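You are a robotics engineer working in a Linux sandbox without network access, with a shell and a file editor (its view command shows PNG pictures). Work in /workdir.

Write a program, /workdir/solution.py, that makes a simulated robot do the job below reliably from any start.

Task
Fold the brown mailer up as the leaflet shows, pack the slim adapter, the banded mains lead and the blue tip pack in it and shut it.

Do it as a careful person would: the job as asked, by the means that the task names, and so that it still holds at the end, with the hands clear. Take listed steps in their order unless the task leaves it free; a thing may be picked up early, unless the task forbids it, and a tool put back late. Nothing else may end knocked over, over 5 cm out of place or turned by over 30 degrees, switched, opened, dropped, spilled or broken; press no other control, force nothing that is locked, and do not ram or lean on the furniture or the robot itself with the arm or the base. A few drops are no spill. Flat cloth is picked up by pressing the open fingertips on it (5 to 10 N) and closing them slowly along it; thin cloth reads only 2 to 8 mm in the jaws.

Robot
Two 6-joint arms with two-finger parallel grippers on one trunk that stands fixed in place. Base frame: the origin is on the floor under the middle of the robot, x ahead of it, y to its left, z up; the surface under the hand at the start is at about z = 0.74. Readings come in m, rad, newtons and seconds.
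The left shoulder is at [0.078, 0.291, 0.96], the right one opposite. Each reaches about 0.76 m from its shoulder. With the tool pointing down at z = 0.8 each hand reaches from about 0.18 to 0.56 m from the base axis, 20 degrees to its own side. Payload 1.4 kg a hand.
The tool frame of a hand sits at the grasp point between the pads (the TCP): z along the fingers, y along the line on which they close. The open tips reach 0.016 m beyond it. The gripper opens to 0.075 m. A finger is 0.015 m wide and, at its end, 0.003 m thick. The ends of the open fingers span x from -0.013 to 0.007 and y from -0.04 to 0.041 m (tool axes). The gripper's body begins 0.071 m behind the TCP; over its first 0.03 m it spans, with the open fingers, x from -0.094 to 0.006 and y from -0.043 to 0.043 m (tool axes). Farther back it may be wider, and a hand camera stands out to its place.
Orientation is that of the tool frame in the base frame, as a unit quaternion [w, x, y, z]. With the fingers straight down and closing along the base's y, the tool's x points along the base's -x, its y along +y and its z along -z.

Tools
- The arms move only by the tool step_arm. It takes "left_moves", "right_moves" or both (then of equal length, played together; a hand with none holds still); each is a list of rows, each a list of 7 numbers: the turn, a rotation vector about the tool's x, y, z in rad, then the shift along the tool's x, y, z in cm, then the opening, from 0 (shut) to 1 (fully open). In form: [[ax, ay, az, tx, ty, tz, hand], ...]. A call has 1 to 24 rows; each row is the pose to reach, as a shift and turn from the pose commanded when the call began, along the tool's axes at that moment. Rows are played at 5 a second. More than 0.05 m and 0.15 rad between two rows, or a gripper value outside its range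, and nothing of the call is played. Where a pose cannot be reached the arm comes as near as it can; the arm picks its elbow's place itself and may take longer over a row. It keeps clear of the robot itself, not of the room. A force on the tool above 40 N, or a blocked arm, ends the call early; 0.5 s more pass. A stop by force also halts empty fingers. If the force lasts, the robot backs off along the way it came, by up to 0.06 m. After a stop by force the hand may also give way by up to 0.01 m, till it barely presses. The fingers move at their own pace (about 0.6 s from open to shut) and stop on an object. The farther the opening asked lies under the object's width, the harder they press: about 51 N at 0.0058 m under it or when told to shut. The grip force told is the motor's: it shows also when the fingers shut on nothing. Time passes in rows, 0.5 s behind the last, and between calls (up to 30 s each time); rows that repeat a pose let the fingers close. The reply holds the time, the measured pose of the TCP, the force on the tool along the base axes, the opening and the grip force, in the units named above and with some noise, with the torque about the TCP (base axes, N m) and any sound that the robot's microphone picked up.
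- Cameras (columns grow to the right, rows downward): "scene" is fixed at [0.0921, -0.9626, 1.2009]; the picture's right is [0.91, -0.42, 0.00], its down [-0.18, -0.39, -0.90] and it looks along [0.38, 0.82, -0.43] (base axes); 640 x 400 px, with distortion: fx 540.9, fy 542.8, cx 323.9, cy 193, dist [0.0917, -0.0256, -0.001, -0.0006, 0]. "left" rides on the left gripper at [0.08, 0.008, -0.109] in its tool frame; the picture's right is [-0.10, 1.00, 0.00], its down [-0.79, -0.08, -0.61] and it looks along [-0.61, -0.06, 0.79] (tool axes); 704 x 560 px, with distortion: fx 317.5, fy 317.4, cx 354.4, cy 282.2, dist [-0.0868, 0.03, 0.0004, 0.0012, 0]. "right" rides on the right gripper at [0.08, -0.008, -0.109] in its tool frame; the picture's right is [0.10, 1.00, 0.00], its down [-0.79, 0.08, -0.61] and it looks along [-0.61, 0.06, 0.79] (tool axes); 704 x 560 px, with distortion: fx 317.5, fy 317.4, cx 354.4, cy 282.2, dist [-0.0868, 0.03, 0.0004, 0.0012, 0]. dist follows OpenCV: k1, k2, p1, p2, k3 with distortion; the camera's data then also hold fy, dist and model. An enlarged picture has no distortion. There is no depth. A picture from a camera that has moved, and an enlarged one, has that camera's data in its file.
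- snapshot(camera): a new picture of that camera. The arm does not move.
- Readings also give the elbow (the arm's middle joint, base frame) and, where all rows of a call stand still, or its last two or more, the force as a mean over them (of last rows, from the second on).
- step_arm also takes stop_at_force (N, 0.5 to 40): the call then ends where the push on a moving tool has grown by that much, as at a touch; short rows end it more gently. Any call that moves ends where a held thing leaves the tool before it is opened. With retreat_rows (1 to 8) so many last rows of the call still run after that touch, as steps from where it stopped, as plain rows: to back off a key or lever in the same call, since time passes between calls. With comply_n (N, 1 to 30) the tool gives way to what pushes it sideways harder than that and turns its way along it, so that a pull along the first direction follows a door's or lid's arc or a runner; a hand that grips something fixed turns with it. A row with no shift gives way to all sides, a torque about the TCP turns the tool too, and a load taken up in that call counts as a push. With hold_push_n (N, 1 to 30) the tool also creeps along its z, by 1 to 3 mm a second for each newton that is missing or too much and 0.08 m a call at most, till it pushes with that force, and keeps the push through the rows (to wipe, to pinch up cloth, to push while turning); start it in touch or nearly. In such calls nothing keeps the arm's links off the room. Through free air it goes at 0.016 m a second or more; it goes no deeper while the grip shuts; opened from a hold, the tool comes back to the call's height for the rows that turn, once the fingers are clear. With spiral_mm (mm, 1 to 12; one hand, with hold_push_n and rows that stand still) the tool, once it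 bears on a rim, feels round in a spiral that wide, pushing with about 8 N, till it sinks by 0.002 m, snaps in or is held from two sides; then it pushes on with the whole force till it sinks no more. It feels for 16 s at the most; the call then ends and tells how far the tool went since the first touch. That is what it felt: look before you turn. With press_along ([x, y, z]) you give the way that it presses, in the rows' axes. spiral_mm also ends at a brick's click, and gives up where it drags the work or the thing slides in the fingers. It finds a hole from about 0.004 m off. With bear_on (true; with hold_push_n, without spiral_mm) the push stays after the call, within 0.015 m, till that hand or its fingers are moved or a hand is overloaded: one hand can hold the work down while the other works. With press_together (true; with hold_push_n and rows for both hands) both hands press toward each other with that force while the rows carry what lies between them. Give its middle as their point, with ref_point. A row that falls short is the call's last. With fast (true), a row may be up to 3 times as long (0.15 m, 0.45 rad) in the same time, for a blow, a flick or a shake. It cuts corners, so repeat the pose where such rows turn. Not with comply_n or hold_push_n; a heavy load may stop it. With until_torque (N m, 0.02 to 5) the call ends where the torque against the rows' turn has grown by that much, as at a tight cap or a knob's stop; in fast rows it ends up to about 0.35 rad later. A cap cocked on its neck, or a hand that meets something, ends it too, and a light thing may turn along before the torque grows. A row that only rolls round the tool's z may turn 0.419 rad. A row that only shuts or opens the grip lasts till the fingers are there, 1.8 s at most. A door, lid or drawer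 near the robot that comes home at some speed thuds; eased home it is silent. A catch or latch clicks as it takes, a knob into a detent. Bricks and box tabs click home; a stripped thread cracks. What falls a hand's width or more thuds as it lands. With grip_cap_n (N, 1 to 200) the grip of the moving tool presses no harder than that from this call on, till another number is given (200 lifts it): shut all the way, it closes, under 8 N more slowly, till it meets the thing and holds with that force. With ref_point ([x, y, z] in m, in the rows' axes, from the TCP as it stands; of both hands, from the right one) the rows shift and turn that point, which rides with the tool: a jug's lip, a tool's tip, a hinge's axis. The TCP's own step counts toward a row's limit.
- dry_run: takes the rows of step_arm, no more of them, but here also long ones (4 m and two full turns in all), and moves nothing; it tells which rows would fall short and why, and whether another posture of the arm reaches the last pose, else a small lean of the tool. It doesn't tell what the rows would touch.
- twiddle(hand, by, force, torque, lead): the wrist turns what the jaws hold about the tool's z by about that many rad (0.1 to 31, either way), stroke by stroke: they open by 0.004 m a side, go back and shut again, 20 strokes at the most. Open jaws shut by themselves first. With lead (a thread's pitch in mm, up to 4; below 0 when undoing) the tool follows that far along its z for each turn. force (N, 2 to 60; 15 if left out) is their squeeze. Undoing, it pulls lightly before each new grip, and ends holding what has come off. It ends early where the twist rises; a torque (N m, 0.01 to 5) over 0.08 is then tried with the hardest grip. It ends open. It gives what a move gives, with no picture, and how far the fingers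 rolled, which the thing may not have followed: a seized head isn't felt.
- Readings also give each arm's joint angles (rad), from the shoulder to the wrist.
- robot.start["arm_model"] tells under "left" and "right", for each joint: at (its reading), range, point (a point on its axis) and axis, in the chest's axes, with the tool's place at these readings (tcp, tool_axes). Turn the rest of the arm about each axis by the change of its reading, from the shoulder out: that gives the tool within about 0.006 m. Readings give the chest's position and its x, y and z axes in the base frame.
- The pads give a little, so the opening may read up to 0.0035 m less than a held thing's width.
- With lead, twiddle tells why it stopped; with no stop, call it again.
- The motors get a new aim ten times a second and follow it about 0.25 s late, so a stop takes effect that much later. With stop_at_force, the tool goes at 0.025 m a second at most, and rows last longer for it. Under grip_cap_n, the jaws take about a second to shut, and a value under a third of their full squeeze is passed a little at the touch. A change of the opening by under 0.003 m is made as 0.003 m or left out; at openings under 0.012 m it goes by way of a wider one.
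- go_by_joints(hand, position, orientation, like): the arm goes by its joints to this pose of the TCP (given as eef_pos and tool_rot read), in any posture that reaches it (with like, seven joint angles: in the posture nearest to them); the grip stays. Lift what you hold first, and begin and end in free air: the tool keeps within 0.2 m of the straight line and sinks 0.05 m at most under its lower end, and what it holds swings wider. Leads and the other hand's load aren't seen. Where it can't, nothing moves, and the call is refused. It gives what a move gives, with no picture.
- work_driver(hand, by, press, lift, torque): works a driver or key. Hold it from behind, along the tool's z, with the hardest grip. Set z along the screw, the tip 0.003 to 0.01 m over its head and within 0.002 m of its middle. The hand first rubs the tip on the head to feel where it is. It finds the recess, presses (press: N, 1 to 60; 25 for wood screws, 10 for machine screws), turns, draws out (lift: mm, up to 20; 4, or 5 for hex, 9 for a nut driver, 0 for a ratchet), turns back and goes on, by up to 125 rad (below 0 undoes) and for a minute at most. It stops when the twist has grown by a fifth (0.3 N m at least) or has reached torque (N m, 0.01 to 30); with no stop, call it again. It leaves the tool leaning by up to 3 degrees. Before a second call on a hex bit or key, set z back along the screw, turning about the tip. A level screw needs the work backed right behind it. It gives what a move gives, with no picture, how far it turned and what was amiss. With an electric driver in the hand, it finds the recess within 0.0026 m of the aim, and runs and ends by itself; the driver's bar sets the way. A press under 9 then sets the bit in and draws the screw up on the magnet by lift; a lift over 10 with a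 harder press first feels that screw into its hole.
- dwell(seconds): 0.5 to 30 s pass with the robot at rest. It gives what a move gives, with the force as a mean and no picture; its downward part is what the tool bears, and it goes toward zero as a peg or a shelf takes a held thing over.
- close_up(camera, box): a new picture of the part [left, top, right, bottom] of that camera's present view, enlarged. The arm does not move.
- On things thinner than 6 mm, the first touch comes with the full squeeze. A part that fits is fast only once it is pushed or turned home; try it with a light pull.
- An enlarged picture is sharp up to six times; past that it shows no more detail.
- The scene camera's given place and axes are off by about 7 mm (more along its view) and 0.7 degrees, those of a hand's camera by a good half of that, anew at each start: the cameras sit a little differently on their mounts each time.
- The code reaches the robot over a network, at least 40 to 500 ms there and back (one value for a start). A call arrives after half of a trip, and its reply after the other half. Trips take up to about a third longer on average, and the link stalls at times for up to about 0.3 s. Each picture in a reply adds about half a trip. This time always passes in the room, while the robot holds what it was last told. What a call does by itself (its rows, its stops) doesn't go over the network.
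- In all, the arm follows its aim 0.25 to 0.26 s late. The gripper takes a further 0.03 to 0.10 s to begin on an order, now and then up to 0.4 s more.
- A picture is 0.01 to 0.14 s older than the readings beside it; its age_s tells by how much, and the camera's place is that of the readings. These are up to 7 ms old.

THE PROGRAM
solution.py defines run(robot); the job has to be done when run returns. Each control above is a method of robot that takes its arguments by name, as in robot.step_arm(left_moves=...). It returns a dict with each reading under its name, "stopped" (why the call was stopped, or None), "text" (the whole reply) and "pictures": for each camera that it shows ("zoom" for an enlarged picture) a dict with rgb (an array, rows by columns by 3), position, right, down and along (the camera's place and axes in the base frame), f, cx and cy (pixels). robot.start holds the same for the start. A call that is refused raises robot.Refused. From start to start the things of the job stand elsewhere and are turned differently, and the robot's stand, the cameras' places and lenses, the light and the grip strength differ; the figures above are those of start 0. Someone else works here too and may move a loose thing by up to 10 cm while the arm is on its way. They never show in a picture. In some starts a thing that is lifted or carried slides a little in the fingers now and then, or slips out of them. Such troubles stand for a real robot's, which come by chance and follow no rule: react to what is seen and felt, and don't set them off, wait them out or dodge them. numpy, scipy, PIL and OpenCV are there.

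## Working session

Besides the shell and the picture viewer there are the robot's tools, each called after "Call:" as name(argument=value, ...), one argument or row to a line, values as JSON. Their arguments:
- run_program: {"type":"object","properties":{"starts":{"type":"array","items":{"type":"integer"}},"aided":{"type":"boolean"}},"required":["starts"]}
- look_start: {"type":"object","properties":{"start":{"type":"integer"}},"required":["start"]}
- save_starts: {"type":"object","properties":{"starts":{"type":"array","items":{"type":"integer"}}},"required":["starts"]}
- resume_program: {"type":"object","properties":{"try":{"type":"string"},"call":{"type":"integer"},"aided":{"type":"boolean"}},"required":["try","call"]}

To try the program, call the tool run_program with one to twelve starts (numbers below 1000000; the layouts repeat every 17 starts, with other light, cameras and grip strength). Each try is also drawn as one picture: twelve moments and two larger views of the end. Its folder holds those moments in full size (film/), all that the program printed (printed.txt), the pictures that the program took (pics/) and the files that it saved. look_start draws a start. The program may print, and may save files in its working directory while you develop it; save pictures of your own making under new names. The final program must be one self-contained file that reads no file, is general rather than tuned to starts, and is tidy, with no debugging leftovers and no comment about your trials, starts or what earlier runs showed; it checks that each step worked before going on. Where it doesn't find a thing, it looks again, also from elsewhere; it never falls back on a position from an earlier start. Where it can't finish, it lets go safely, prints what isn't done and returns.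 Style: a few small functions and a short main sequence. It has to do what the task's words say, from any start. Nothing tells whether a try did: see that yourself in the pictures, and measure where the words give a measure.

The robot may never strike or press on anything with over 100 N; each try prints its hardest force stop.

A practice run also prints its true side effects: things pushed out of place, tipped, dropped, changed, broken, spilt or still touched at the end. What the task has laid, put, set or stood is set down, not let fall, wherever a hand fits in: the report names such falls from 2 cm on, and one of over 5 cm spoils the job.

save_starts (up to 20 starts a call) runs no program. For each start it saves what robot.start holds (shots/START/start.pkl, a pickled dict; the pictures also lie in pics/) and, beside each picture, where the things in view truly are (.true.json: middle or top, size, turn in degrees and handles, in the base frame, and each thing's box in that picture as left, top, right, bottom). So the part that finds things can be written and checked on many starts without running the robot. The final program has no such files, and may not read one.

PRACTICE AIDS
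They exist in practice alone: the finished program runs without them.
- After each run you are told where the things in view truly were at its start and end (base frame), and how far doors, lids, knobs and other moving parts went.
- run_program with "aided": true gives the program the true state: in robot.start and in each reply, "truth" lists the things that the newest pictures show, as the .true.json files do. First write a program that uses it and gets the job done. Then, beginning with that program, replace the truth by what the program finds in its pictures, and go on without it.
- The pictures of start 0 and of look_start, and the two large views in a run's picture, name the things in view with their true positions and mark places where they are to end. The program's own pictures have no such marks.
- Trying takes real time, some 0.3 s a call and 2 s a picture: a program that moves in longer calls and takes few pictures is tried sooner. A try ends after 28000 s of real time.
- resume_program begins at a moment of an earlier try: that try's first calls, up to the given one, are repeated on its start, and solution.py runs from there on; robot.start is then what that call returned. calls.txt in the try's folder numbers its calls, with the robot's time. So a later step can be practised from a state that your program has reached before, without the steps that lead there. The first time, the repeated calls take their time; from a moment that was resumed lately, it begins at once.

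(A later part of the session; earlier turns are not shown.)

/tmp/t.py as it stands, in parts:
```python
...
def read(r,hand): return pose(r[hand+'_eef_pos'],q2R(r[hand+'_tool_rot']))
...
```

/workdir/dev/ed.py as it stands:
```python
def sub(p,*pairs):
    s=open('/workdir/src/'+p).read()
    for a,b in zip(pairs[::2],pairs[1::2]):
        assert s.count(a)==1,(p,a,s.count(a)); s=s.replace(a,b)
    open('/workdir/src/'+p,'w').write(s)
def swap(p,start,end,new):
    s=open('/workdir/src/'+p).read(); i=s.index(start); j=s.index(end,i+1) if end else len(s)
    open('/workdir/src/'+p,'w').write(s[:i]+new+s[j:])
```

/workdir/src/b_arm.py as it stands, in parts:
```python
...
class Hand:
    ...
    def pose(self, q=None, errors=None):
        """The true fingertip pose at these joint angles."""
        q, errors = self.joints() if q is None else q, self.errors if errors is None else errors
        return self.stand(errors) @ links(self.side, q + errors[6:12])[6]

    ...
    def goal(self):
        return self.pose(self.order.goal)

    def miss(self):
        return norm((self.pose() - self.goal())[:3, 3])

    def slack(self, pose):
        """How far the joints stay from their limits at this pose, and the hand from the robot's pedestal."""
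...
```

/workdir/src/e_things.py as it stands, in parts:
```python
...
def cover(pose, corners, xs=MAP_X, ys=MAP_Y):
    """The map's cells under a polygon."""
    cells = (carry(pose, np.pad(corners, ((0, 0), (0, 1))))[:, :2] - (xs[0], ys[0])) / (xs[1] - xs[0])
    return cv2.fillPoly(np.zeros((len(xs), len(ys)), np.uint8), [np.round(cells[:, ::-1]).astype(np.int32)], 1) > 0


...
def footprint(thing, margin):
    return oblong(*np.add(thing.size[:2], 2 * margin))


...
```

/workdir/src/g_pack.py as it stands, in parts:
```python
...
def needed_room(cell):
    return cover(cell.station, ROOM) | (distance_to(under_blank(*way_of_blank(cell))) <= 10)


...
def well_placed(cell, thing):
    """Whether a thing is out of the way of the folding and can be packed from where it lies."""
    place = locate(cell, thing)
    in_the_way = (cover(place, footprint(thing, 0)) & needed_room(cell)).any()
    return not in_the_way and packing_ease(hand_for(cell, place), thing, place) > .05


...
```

```bash
cd /workdir; cat src/d_vision.py; cat dev/harness.py dev/h_truth.py dev/mk.py
```

```text
# ---------------------------------------------------------------- pictures

CELL = 4.                                   # mm a cell of the table's map
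MAP_X, MAP_Y = np.arange(100, 780, CELL), np.arange(-660, 680, CELL)
FINGER_HULL = [(x, y, z) for z, back, wedge in ((17, 4, -7), (-37, 15, -50), (-60, 24, -97))
               for x in (7, wedge) for y in (0, back)]


def white_balance(rgb):
    """The gains that give the table its usual grey; the gripper's body, at the picture's foot, is nearly as grey."""
    colour = cv2.GaussianBlur(rgb.astype(np.float32), (0, 0), 2).reshape(-1, 3) + 1
    shade = colour / colour.mean(1)[:, None]
    table = (norm(shade - np.median(shade[-len(shade) // 7:], 0), axis=1) < .12) & (colour.mean(1) > 90)
    return np.float32((151, 153, 155)) / np.median(colour[table], 0)


class Picture:
    """A hand camera's picture, with the joint readings at which it was taken."""

    def __init__(self, hand, shot):
        self.hand, self.joints, self.width, self.shot = hand, hand.joints(), hand.width, shot
        colour = cv2.GaussianBlur(shot['rgb'].astype(np.float32), (0, 0), .8) * hand.gains + 1
        self.grey = colour.mean(2)
        self.warm = (colour[..., 0] - colour[..., 2]) / (colour[..., 0] + colour[..., 2])
        self.green = colour[..., 1] / self.grey - 1
        self.clear = self.unhidden()

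    def camera(self, errors=None):
        return self.hand.pose(self.joints, errors) @ self.hand.mount(errors)

    def project(self, points, camera):
        x, y, depth = np.moveaxis(carry(inv(camera), points), -1, 0)
        x, y = (np.clip(a / np.maximum(depth, 1), -3, 3) for a in (x, y))
        (k1, k2, p1, p2, k3), r2, shot = self.shot['dist'], x * x + y * y, self.shot
        stretch = 1 + r2 * (k1 + r2 * (k2 + r2 * k3))
        return np.stack([shot['f'] * (x * stretch + 2 * p1 * x * y + p2 * (r2 + 2 * x * x)) + shot['cx'],
                         shot['fy'] * (y * stretch + 2 * p2 * x * y + p1 * (r2 + 2 * y * y)) + shot['cy']], -1)

    def unhidden(self):
        """1 where the hand's own fingers and body are not in the way."""
        clear = np.ones(self.grey.shape, np.uint8)
        for sign in 1, -1:
            hull = self.project((np.array(FINGER_HULL) + self.width / 2 * Y) * (1, sign, 1) - TIP[:3, 3], self.hand.mount())
            cv2.fillConvexPoly(clear, cv2.convexHull(hull.astype(np.int32)), 0)
        clear[int(.7 * len(clear)):] = 0
        return cv2.erode(clear, np.ones((13, 13), np.uint8), borderValue=0).astype(np.float32)

    def from_above(self, image, height, xs=MAP_X, ys=MAP_Y):
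        """An image of this camera, laid on a level plane at this height over the table."""
        grid = np.stack(np.broadcast_arrays(xs[:, None], ys, TABLE + height), -1)
        return sample(image, self.project(grid, self.camera()))

    def brownness(self):
        """1 on card and 0 on the grey table, whatever the light."""
        return np.clip((self.warm - .04) / .16, 0, 1) * (np.abs(self.green) < .09)


def sample(image, pixels):
    return cv2.remap(image, pixels.astype(np.float32), None, cv2.INTER_LINEAR)


def snapshot(hand):
    return Picture(hand, hand.cell.call('snapshot', camera=hand.name)['pictures'][hand.name])


def best_match(evidence, stencil, yaws):
    """Where on the map a stencil fits best, and turned how: its score and its pose."""
    found, half = [], len(stencil) // 2
    for yaw in yaws:
        rotation = turn(Z, yaw)[:2, :2]
        turned = cv2.warpAffine(stencil, np.c_[rotation, half - rotation @ (half, half)], stencil.shape[:2],
                                flags=cv2.WARP_INVERSE_MAP + cv2.INTER_LINEAR)
        score = np.atleast_3d(cv2.filter2D(evidence, -1, turned, borderType=cv2.BORDER_CONSTANT)).sum(2)
        i, j = np.unravel_index(score.argmax(), score.shape)
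        found.append((score[i, j], MAP_X[i], MAP_Y[j], yaw))
    score, *place = max(found)
    return score, on_table(*place)


def sum_within(image, shapes):
    """The sum of an image within the convex hulls of these sets of pixels."""
    mask = np.zeros(image.shape, np.uint8)
    for pixels in shapes:
        cv2.fillConvexPoly(mask, cv2.convexHull(np.round(8 * pixels).astype(np.int32)), 1, shift=3)
    return cv2.mean(image, mask)[0] * cv2.countNonZero(mask)


def climb(score, x, steps, halvings):
    """Go uphill from x, one coordinate at a time, with ever smaller steps."""
    best = score(x)
    for _ in range(halvings + 1):
        before = -np.inf
        while best > before:
            before = best
            for step in np.r_[np.diag(steps), -np.diag(steps)]:
                if (found := score(x + step)) > best:
                    x, best = x + step, found
        steps = steps / 2
    return x


# ---------------------------------------------------------------- finding the mailer

Sighting = namedtuple('Sighting', 'picture camera weight')   # a camera's pose in the flat blank's frame
TIP_CORNERS = (6.5, -39, 2), (6.5, 39, 2)
ERROR_SIZES = np.repeat([10, .012, .05, .05, 4, .006], 3)


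def rim(panel, spacing=5):
    """Points round a panel, and the directions that lead out of it there."""
    points, outward = [], []
    for a, b in zip(panel.corners, np.roll(panel.corners, -1, 0)):
        count = int(norm(b - a) / spacing) + 1
        points += [(*(a + (b - a) * (k + .5) / count), CARD / 2) for k in range(count)]
        outward += [np.cross((*(b - a) / norm(b - a), 0), Z)] * count
    return np.array(points), np.array(outward)


RIMS = {name: rim(panel) for name, panel in PANELS.items()}
RIM_POINTS, RIM_OUTWARD = (np.vstack(part) for part in zip(*RIMS.values()))
RIM_PANEL = np.repeat(np.arange(len(RIMS)), [len(points) for points, _ in RIMS.values()])


def blank_stencil():
    """The flat blank on the map's grid: 1 inside it and -1 in a belt round it."""
    half = int(360 / CELL)
    inside = np.zeros((2 * half + 1,) * 2, np.float32)
    for panel in PANELS.values():
        cv2.fillPoly(inside, [np.round(np.array(panel.corners)[:, ::-1] / CELL + half).astype(np.int32)], 1)
    return 2 * inside - cv2.dilate(inside, np.ones((17, 17), np.uint8))


def find_blank(pictures):
    """The flat blank's rough pose."""
    evidence = sum(p.from_above((2 * p.brownness() - 1) * p.clear, CARD) for p in pictures)
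    return best_match(np.clip(evidence, -2, 2), blank_stencil(), range(0, 360, 4))[1]


def folded(points, panels, angles):
    """Where points of the flat blank, on the panels with these numbers, lie in the mailer's frame."""
    poses = panel_poses(angles)
    poses = np.array([poses[name] for name in PANELS])[panels]
    return np.einsum('nij,nj->ni', poses[:, :3, :3], points) + poses[:, :3, 3]


def outline(picture, camera, angles):
    """The rim points that lie on the mailer's outline in a picture: points, panels, pixels and outward directions."""
    def pixels(offset):
        return picture.project(folded(RIM_POINTS + offset, RIM_PANEL, angles), camera)

    middle, faces = pixels(0), (pixels(-CARD / 2 * Z), pixels(CARD / 2 * Z))
    along = pixels(np.cross(Z, RIM_OUTWARD)) - middle
    normal = along[:, ::-1] * (1, -1) / (norm(along, axis=1)[:, None] + 1e-9)
    normal *= np.sign(np.sum(normal * (pixels(RIM_OUTWARD) - middle), 1))[:, None]
    upper = np.sum(normal * (faces[1] - middle), 1)[:, None] > 0
    covered = np.zeros_like(picture.grey)
    for number in range(len(PANELS)):
        hull = cv2.convexHull(np.vstack([face[RIM_PANEL == number] for face in faces]).astype(np.float32))
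        cv2.fillConvexPoly(covered, np.round(hull).astype(np.int32), 1)
    edge = np.where(upper, faces[1], faces[0])
    beyond = edge[:, None] + normal[:, None] * np.array([[2.5], [4]])
    keep = (sample(covered, beyond).max(1) < .3) & (sample(picture.clear, beyond).min(1) > .9)
    points = RIM_POINTS + np.where(upper, 1, -1) * CARD / 2 * Z
    return points[keep], RIM_PANEL[keep], edge[keep], normal[keep]


def edges_seen(picture, camera, angles, reach):
    """The outline's points for which an end of the card is seen within `reach` pixels, with the pixels where it is."""
    points, panels, edge, normal = outline(picture, camera, angles)
    if not len(points):
        return points, panels, edge, normal
    steps = np.arange(-reach - 1.5, reach + 2, .5)
    lines = edge[:, None] + normal[:, None] * steps[:, None]
    brown, clear = sample(picture.brownness(), lines), sample(picture.clear, lines)
    fall = (brown[:, :-6] - brown[:, 6:]) * (clear[:, 3:-3] > .9)
    near = np.abs(np.arange(fall.shape[1]) - fall.argmax(1)[:, None]) <= 4
    weight = np.clip(fall, 1e-6, 1) ** 2 * near
    seen = edge + normal * (weight @ steps[3:-3] / weight.sum(1))[:, None]
    keep = fall.max(1) > .4
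    return points[keep], panels[keep], seen[keep], normal[keep]


def sight_blank(picture, blank, reaches):
    """Fit the camera to the flat blank's outline; None if too little of it is found."""
    camera = inv(blank) @ picture.camera()
    for reach in reaches:
        points, _, seen, normal = edges_seen(picture, camera, {}, reach)

        def misses(x):
            return np.r_[np.sum((picture.project(points, camera @ nudge(x)) - seen) * normal, 1), x[:3] / 50, 5 * x[3:]]

        fit = least_squares(misses, np.zeros(6), loss='cauchy', f_scale=max(.5, reach / 6), x_scale=[10] * 3 + [.03] * 3)
        camera = camera @ nudge(fit.x)
    if np.sum(np.abs(fit.fun) < 1.2) < max(80, .7 * len(outline(picture, camera, {})[0])):
        return None
    scatter = 4 * inv(fit.jac.T @ fit.jac) + np.diag([.4] * 3 + [.0015] * 3) ** 2
    return Sighting(picture, camera, np.linalg.cholesky(inv(scatter)).T)


def fingertips(pictures):
    """The pixels of the two open fingertips, which are dark in all of a hand's pictures."""
    grey, first, tips = np.max([p.grey for p in pictures], 0), pictures[0], []
    for u, v in first.project(TIP_CORNERS, first.hand.mount()):
        us, vs = np.arange(u - 40, u + 40, .25), np.arange(v - 30, v + 40, .25)
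        patch = sample(grey, np.stack(np.meshgrid(us, vs), -1))
        parts, _ = ndimage.label(patch < (np.percentile(patch, 4) + np.percentile(patch, 60)) / 2)
        rows, columns = np.nonzero(parts == np.bincount(parts[-1])[1:].argmax() + 1)
        tips.append((us[columns[rows < rows.min() + 10]].mean(), vs[rows.min()]))
    return np.array(tips)


def calibrate(cell, rounds):
    """Fit the arms' and cameras' errors to rounds of sightings, in each of which the blank lay still.

    Sets the mailer's pose to that of the last round and returns that round's typical misfit, 1 being normal.
    """
    pictures = {hand: [s.picture for sightings in rounds for s in sightings if s.picture.hand is hand]
                for hand in cell.hands}
    if not all(pictures.values()):
        raise Trouble('a hand did not see the blank')
    tips = {hand: fingertips(pictures[hand]) for hand in cell.hands}
    guesses = [sightings[0].picture.camera() @ inv(sightings[0].camera) for sightings in rounds]

    def unpack(x):
        blanks = [on_table(*(guess[:2, 3] + 10 * shift[:2]), heading(guess) + shift[2])
                  for guess, shift in zip(guesses, x[36:].reshape(-1, 3))]
        return dict(zip(cell.hands, x[:36].reshape(2, 18) * ERROR_SIZES)), blanks

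    def misses(x):
        errors, blanks = unpack(x)
        parts = [x[:36]]
        parts += [(pictures[h][0].project(TIP_CORNERS, h.mount(errors[h])) - tips[h]).ravel() / .4 for h in cell.hands]
        for blank, sightings in zip(blanks, rounds):
            for picture, camera, weight in sightings:
                miss = inv(blank @ camera) @ picture.camera(errors[picture.hand])
                parts.append(weight @ np.r_[miss[:3, 3], unspin(miss[:3, :3])])
        return np.concatenate(parts)

    start = np.r_[cell.left.errors / ERROR_SIZES, cell.right.errors / ERROR_SIZES, np.zeros(3 * len(rounds))]
    fit = least_squares(misses, start, loss='soft_l1', f_scale=3, max_nfev=12)
    errors, blanks = unpack(fit.x)
    for hand in cell.hands:
        hand.errors = errors[hand]
        for picture in pictures[hand]:
            picture.clear = picture.unhidden()
    cell.mailer.pose = blanks[-1]
    return np.sqrt(np.mean(fit.fun[-6 * len(rounds[-1]):] ** 2))


def sight_all(pictures, blank, reaches=(40, 25, 15, 8, 4, 3)):
    return list(filter(None, (sight_blank(picture, blank, reaches) for picture in pictures)))


# ================= dev harness (never part of the final program)
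import pickle,time,traceback,sys
np.set_printoptions(precision=1,suppress=True,linewidth=200)
class D: log=[]; tag=''; calls=0; truth={}; G=np.eye(4); states={}; moves=[]; t0=time.time()
_call=Cell.call
def call(self,control,**k):
    r=_call(self,control,**k); D.calls+=1
    for t in r.get('truth') or []: D.truth['brown mailer tuck flap' if 'tuck' in t['name'] else t['name']]=t
    D.fresh=r.get('truth')
    if r.get('stopped'): D.notes.append(f"STOP {D.calls} {r['stopped'][15:70]}")
    if 'heard' in r.get('text',''): D.notes.append(str(D.calls)+r['text'][r['text'].index('heard')+6:][:40].split('\n')[0])
    if 'out of reach' in r.get('text',''): print('  SHORT',D.tag,D.calls,[l for l in r['text'].split('\n') if 'out of reach' in l][0][:190].replace('approached as far as the arm can',''))
    if control=='step_arm': D.moves.append((D.tag,D.calls,r['t'],{h.name:dict(where=h.where(),width=h.width,force=r[h.name+'_contact_force']) for h in self.hands if h.name+'_moves' in k},true_angles(),xyyaw(inv(self.mailer.pose)@D.G@true_pose()) if 'brown mailer' in D.truth else 0,D.truth.get('brown mailer',{}).get('tilt')))
    return r
Cell.call=call
_snapshot=snapshot
def snapshot(hand):
    p=_snapshot(hand); c=hand.cell
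    D.log.append(dict(tag=D.tag,call=D.calls,hand=hand.name,shot=dict(p.shot,rgb=cv2.imencode('.png',p.shot['rgb'],[cv2.IMWRITE_PNG_COMPRESSION,1])[1]),q=p.joints,width=p.width,truth=D.fresh,errors=hand.errors.copy(),gains=hand.gains,mount=hand.given_mount,pose=c.mailer.pose.copy(),angles=dict(c.mailer.angles),G=D.G,places={t.name:v for t,v in c.places.items()}))
    return p
_move=move
def move(*legs,**k):
    _move(*legs,**k); m=D.moves[-1][3]
    for l in legs:
        h=l.hand
        if h.name in m: m[h.name].update(miss=(inv(h.cell.mailer.pose)@h.pose()-inv(h.cell.mailer.pose)@h.goal())[:3,3]*(-h.side,1,1),dq=h.joints()-h.order.goal,travel=h.order.travel,push=h.order.push,how=k,rot=np.degrees(inv(h.cell.mailer.pose)[:3,:3]@unspin(h.pose()[:3,:3]@h.goal()[:3,:3].T))*(1,-h.side,-h.side))
def xyyaw(T): return np.r_[T[:2,3],heading(T)]
def true_pose():
    m=D.truth['brown mailer']; yaw=m['yaw']; a,b=(D.truth.get(f'brown mailer {s} outer wall') for s in('left','right'))
    if a and b:
        d=np.subtract(b['pivot'],a['pivot']); y=np.degrees(np.arctan2(d[1],d[0])); yaw=np.clip(y,yaw-.5,yaw+.5)
    return on_table(*(1000*np.array(m['centre'][:2])),yaw)
NAMES={n:'brown mailer '+{'front':'front wall','back':'back wall','tuck':'tuck flap'}.get(n,n.replace('wing','lid wing')) for n in list(PANELS)[1:]}
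def true_angles(): return {n:D.truth[v]['now'] for n,v in NAMES.items() if v in D.truth}
def short(n): return ''.join(w[0] for w in n.split())+('g' if 'wing' in n else '')
def fmt(A,ref): return ' '.join(f'{short(n)}{v:.0f}' for n,v in A.items() if abs(v-ref.get(n,0))>2.5)
def save_state(c,i):
    D.states[i]=dict(call=D.calls,hands={h.name:{k:(tuple(v) if k=='order' else v) for k,v in vars(h).items() if k!='cell'} for h in c.hands},pose=c.mailer.pose,angles=dict(c.mailer.angles),places={t.name:v for t,v in c.places.items()},taken=None if c.taken is None else np.packbits(c.taken),station=c.station,G=D.G,truth=dict(D.truth))
def load_state(robot,S):
    c=_Cell.__new__(_Cell); c.load=None; c.robot,c.reply,c.mailer=robot,robot.start,Mailer(); c.rounds=[]; c.attempt=0; c.clicks=0
    for n,v in S['hands'].items():
        h=Hand.__new__(Hand); h.gains=np.ones(3,np.float32); vars(h).update(v,cell=c); h.order=Order(*h.order); setattr(c,n,h)
    c.hands=c.left,c.right; c.mailer.pose,c.mailer.angles=S['pose'],S['angles']; c.places={t:S['places'][t.name] for t in THINGS if t.name in S['places']}
    c.taken=None if S['taken'] is None else np.unpackbits(S['taken'])[:len(MAP_X)*len(MAP_Y)].reshape(len(MAP_X),-1)>0
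    c.station=S['station']; D.G=S['G']; D.calls=S['call']; D.truth=S['truth']; return c
def dump(): pickle.dump(D.log,open('log.pkl','wb')); pickle.dump(D.states,open('states.pkl','wb')); pickle.dump(D.moves,open('moves.pkl','wb'))
class Stop(BaseException): pass
D.step=0; D.depth=0
def unit(f,tag):
    def g(*a,**k):
        if D.depth: return f(*a,**k)
        i=D.step; D.step+=1
        if i<FIRST: return
        save_state(D.cell,i)
        if i>=LAST: raise Stop
        D.tag=f'{i}.{tag(*a)}'; D.depth=1
        try: return f(*a,**k)
        finally: D.depth=0
    return g
def gauge(c):
    if D.truth: D.G=c.mailer.pose@inv(true_pose())
    print('station',I(xyyaw(c.station)[:2]),'at',I(xyyaw(c.mailer.pose)),'gauge',I(xyyaw(c.mailer.pose)-xyyaw(true_pose())) if D.truth else '',[len(r) for r in c.rounds])
I=lambda a:','.join(str(int(round(v))) for v in np.atleast_1d(a))
_sq=square_blank
def square_blank(c): _sq(c); gauge(c)
survey=unit(survey,lambda c:'survey'); square_blank=unit(square_blank,lambda c:'square')
ensure=unit(ensure,lambda f,hands,*a:f.__name__+':'+''.join(h.name[0] for h in hands)); see_to=unit(see_to,lambda c,t,f,d:f.__name__+':'+t.name.split()[-1])
_rest=rest
def rest(*h,**k):
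    if D.depth or FIRST<=2: _rest(*h,**k)
_look=look
def look(c,expected=(),hands=()):
    before,old=dict(c.mailer.angles),c.mailer.pose; n=len(D.log); _look(c,expected,hands); A=c.mailer.angles; d=xyyaw(inv(old)@c.mailer.pose); s=''
    if D.truth:
        T,B=D.G@true_pose(),true_angles(); e=xyyaw(inv(T)@c.mailer.pose)
        for x in D.log[n:]: x['true']=(T,{**A,**B})
        s=(f' ERR {I(e)}' if max(abs(e[0]),abs(e[1]-1.5),3*abs(e[2]))>3.5 else '')+''.join(f' !{short(k)}{v:.0f}' for k,v in B.items() if abs(v-A[k])>(20 if 'top' in k else 4.5 if k in expected or k=='front' else 7))
    D.notes.append(f"{D.tag.split('.')[0]}"+(f'#{c.attempt}' if c.attempt else '')+' '+' '.join(f'{short(k)}{v:.0f}' for k,v in A.items() if abs(v-before[k])>3 or k in list(expected)[:1])+(f' moved {I(d)}' if max(abs(d[0]),abs(d[1]),3*abs(d[2]))>6 else '')+s+('' if len(D.log)-n<=2 else ' RELOOK'))
D.notes=[]
import builtins
def print(*a):
    if D.notes: builtins.print(' | '.join(D.notes)); D.notes.clear()
    builtins.print(*a)
_set_down=set_down
def set_down(g,place,*way):
    ok=_set_down(g,place,*way); t=D.truth.get(g.thing.name); c=g.hand.cell; off=''
    if t: off=I(xyyaw(inv(place)@c.mailer.pose@inv(true_pose())@on_table(*(1000*np.array(t['centre'][:2])),t['yaw'])))+f" tilt{t['tilt']}"
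    D.notes.append(f"set {g.thing.name.split()[-1]} {D.calls} {I(g[2:])} {'ok' if ok else 'NO'} off {off}"); return ok
_close_in=close_in
def close_in(g):
    was=g.hand.cell.places[g.thing]; ok=_close_in(g); now=g.hand.cell.places.get(g.thing)
    if not ok: D.notes.append(f"close_in failed {g.thing.name.split()[-1]} {D.calls} {I(xyyaw(was))}>{'' if now is None else I(xyyaw(now))}")
    return ok
_drag=drag_blank
def drag_blank(c): D.notes.append('drag '+I(xyyaw(inv(c.mailer.pose)@c.station))); _drag(c)
_cal=calibrate
def calibrate(c,r):
    m=_cal(c,r); D.notes.append(f'cal {m:.1f}'); return m
_Cell=Cell
def Cell(robot): D.cell=load_state(robot,STATES[min(STATES,key=lambda t:abs(t-robot.start['t']))]) if STATES else _Cell(robot); return D.cell
_run=run
def run(robot):
    try: _run(robot); save_state(D.cell,D.step)
    except Stop: pass
    except Exception: print('FAIL',D.tag,D.calls,[f"{f.name}:{f.lineno}" for f in traceback.extract_tb(sys.exc_info()[2])][2:],repr(sys.exc_info()[1]))
    dump(); print('t',round(D.cell.reply['t']),'calls',D.calls,'real',round(time.time()-D.t0))
"""usage: mk.py HARNESS [first last [run ...]]  -> solution.py ; 'final' for the plain program"""
import sys,glob,pickle
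src=''.join(open(f).read() for f in sorted(glob.glob('/workdir/src/[a-z]_*.py'))); a=sys.argv[1:]
if a[0]!='final':
    first,last=(int(a[1]),int(a[2])) if len(a)>1 else (0,99); sts={}
    for r in a[3:]:
        st=pickle.load(open(f'/workdir/runs/{r}/states.pkl','rb'))[first]; print(r,'resume at call',st['call'])
        sts[next(float(l.split()[1]) for l in open(f'/workdir/runs/{r}/calls.txt') if l.split()[:1]==[str(st['call'])])]=st
    src+=open('/workdir/dev/harness.py').read()+f'FIRST,LAST={first},{last}\nSTATES=pickle.loads({pickle.dumps(sts)!r})\n'+open(f'/workdir/dev/h_{a[0]}.py').read()
compile(src,'s','exec'); open('/workdir/solution.py','w').write(src)
```

```bash
cd /workdir; python3 - <<'E'
exec(open('dev/ed.py').read())
sub('g_pack.py',"cover(place, footprint(thing, 0)) & needed_room(cell)","cover(place, footprint(thing, -6)) & needed_room(cell)")
sub('b_arm.py','''    def miss(self):
        return norm((self.pose() - self.goal())[:3, 3])

''','')
E
grep -n "miss()" src/*.py dev/harness.py dev/sweep.py; cd dev; timeout 550 python3 sweep.py "[(385,0),(365,80)]" | tail -30; cd ..; python3 dev/mk.py truth
```

```text
TROUBLE crease_wings:lr the jaws do not hold the card
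== 385 0 calls 278 rows 1447
   rest:lr  m0.20l4
   prise_back_ear:r  leaf0 f-[ 469. -129.  773.]
   raise_front:r  arm26
   fold_front_ear:r  arm34
   fold_front_ear:l  arm34
   fold_back_ear:r  leaf0 f+[ 466. -178.  779.]
   fold_side:r  arm10 leaf10 told26('l', 'cam') PED(4, 'l', -149, -62, -25) body[484. -99. 840.]
   raise_back:l  told26('l', 'cam') PED(4, 'l', -149, -62, -25)
   raise_back:l>rest  told34('l', 'cam')
   fold_side:l  arm19 told27('r', 'cam') PED(7, 'r', 150, -54, -24)
TROUBLE crease_wings:lr the jaws do not hold the card
== 365 80 calls 278 rows 1441
   rest:lr  m0.16r4
   prise_front:r  PED(9, 'r', 92, -123, -44)
   raise_front:r  arm26 PED(7, 'r', 44, -109, -11)
   fold_front_ear:r  arm34 PED(11, 'r', 138, -118, 18)
   fold_front_ear:l  arm33 PED(13, 'l', -135, -115, 21)
   right_front:r  PED(12, 'r', 62, -101, 41)
   fold_back_ear:r  leaf8 body[446. -80. 746.]
   fold_side:r  arm15 told20('l', 'cam') PED(1, 'l', -122, -44, -7)
   raise_back:l  told21('l', 'cam') PED(2, 'l', -127, -44, -7)
   raise_back:l>rest  told14('l', 'cam') PED(2, 'l', -137, -61, 24)
   fold_side:l  arm23 plate38 told26('r', 'cam') PED(1, 'r', 135, -36, -23)
   bend_wings:lr  m0.06l6
   crease_wings:lr  m0.20l6
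```

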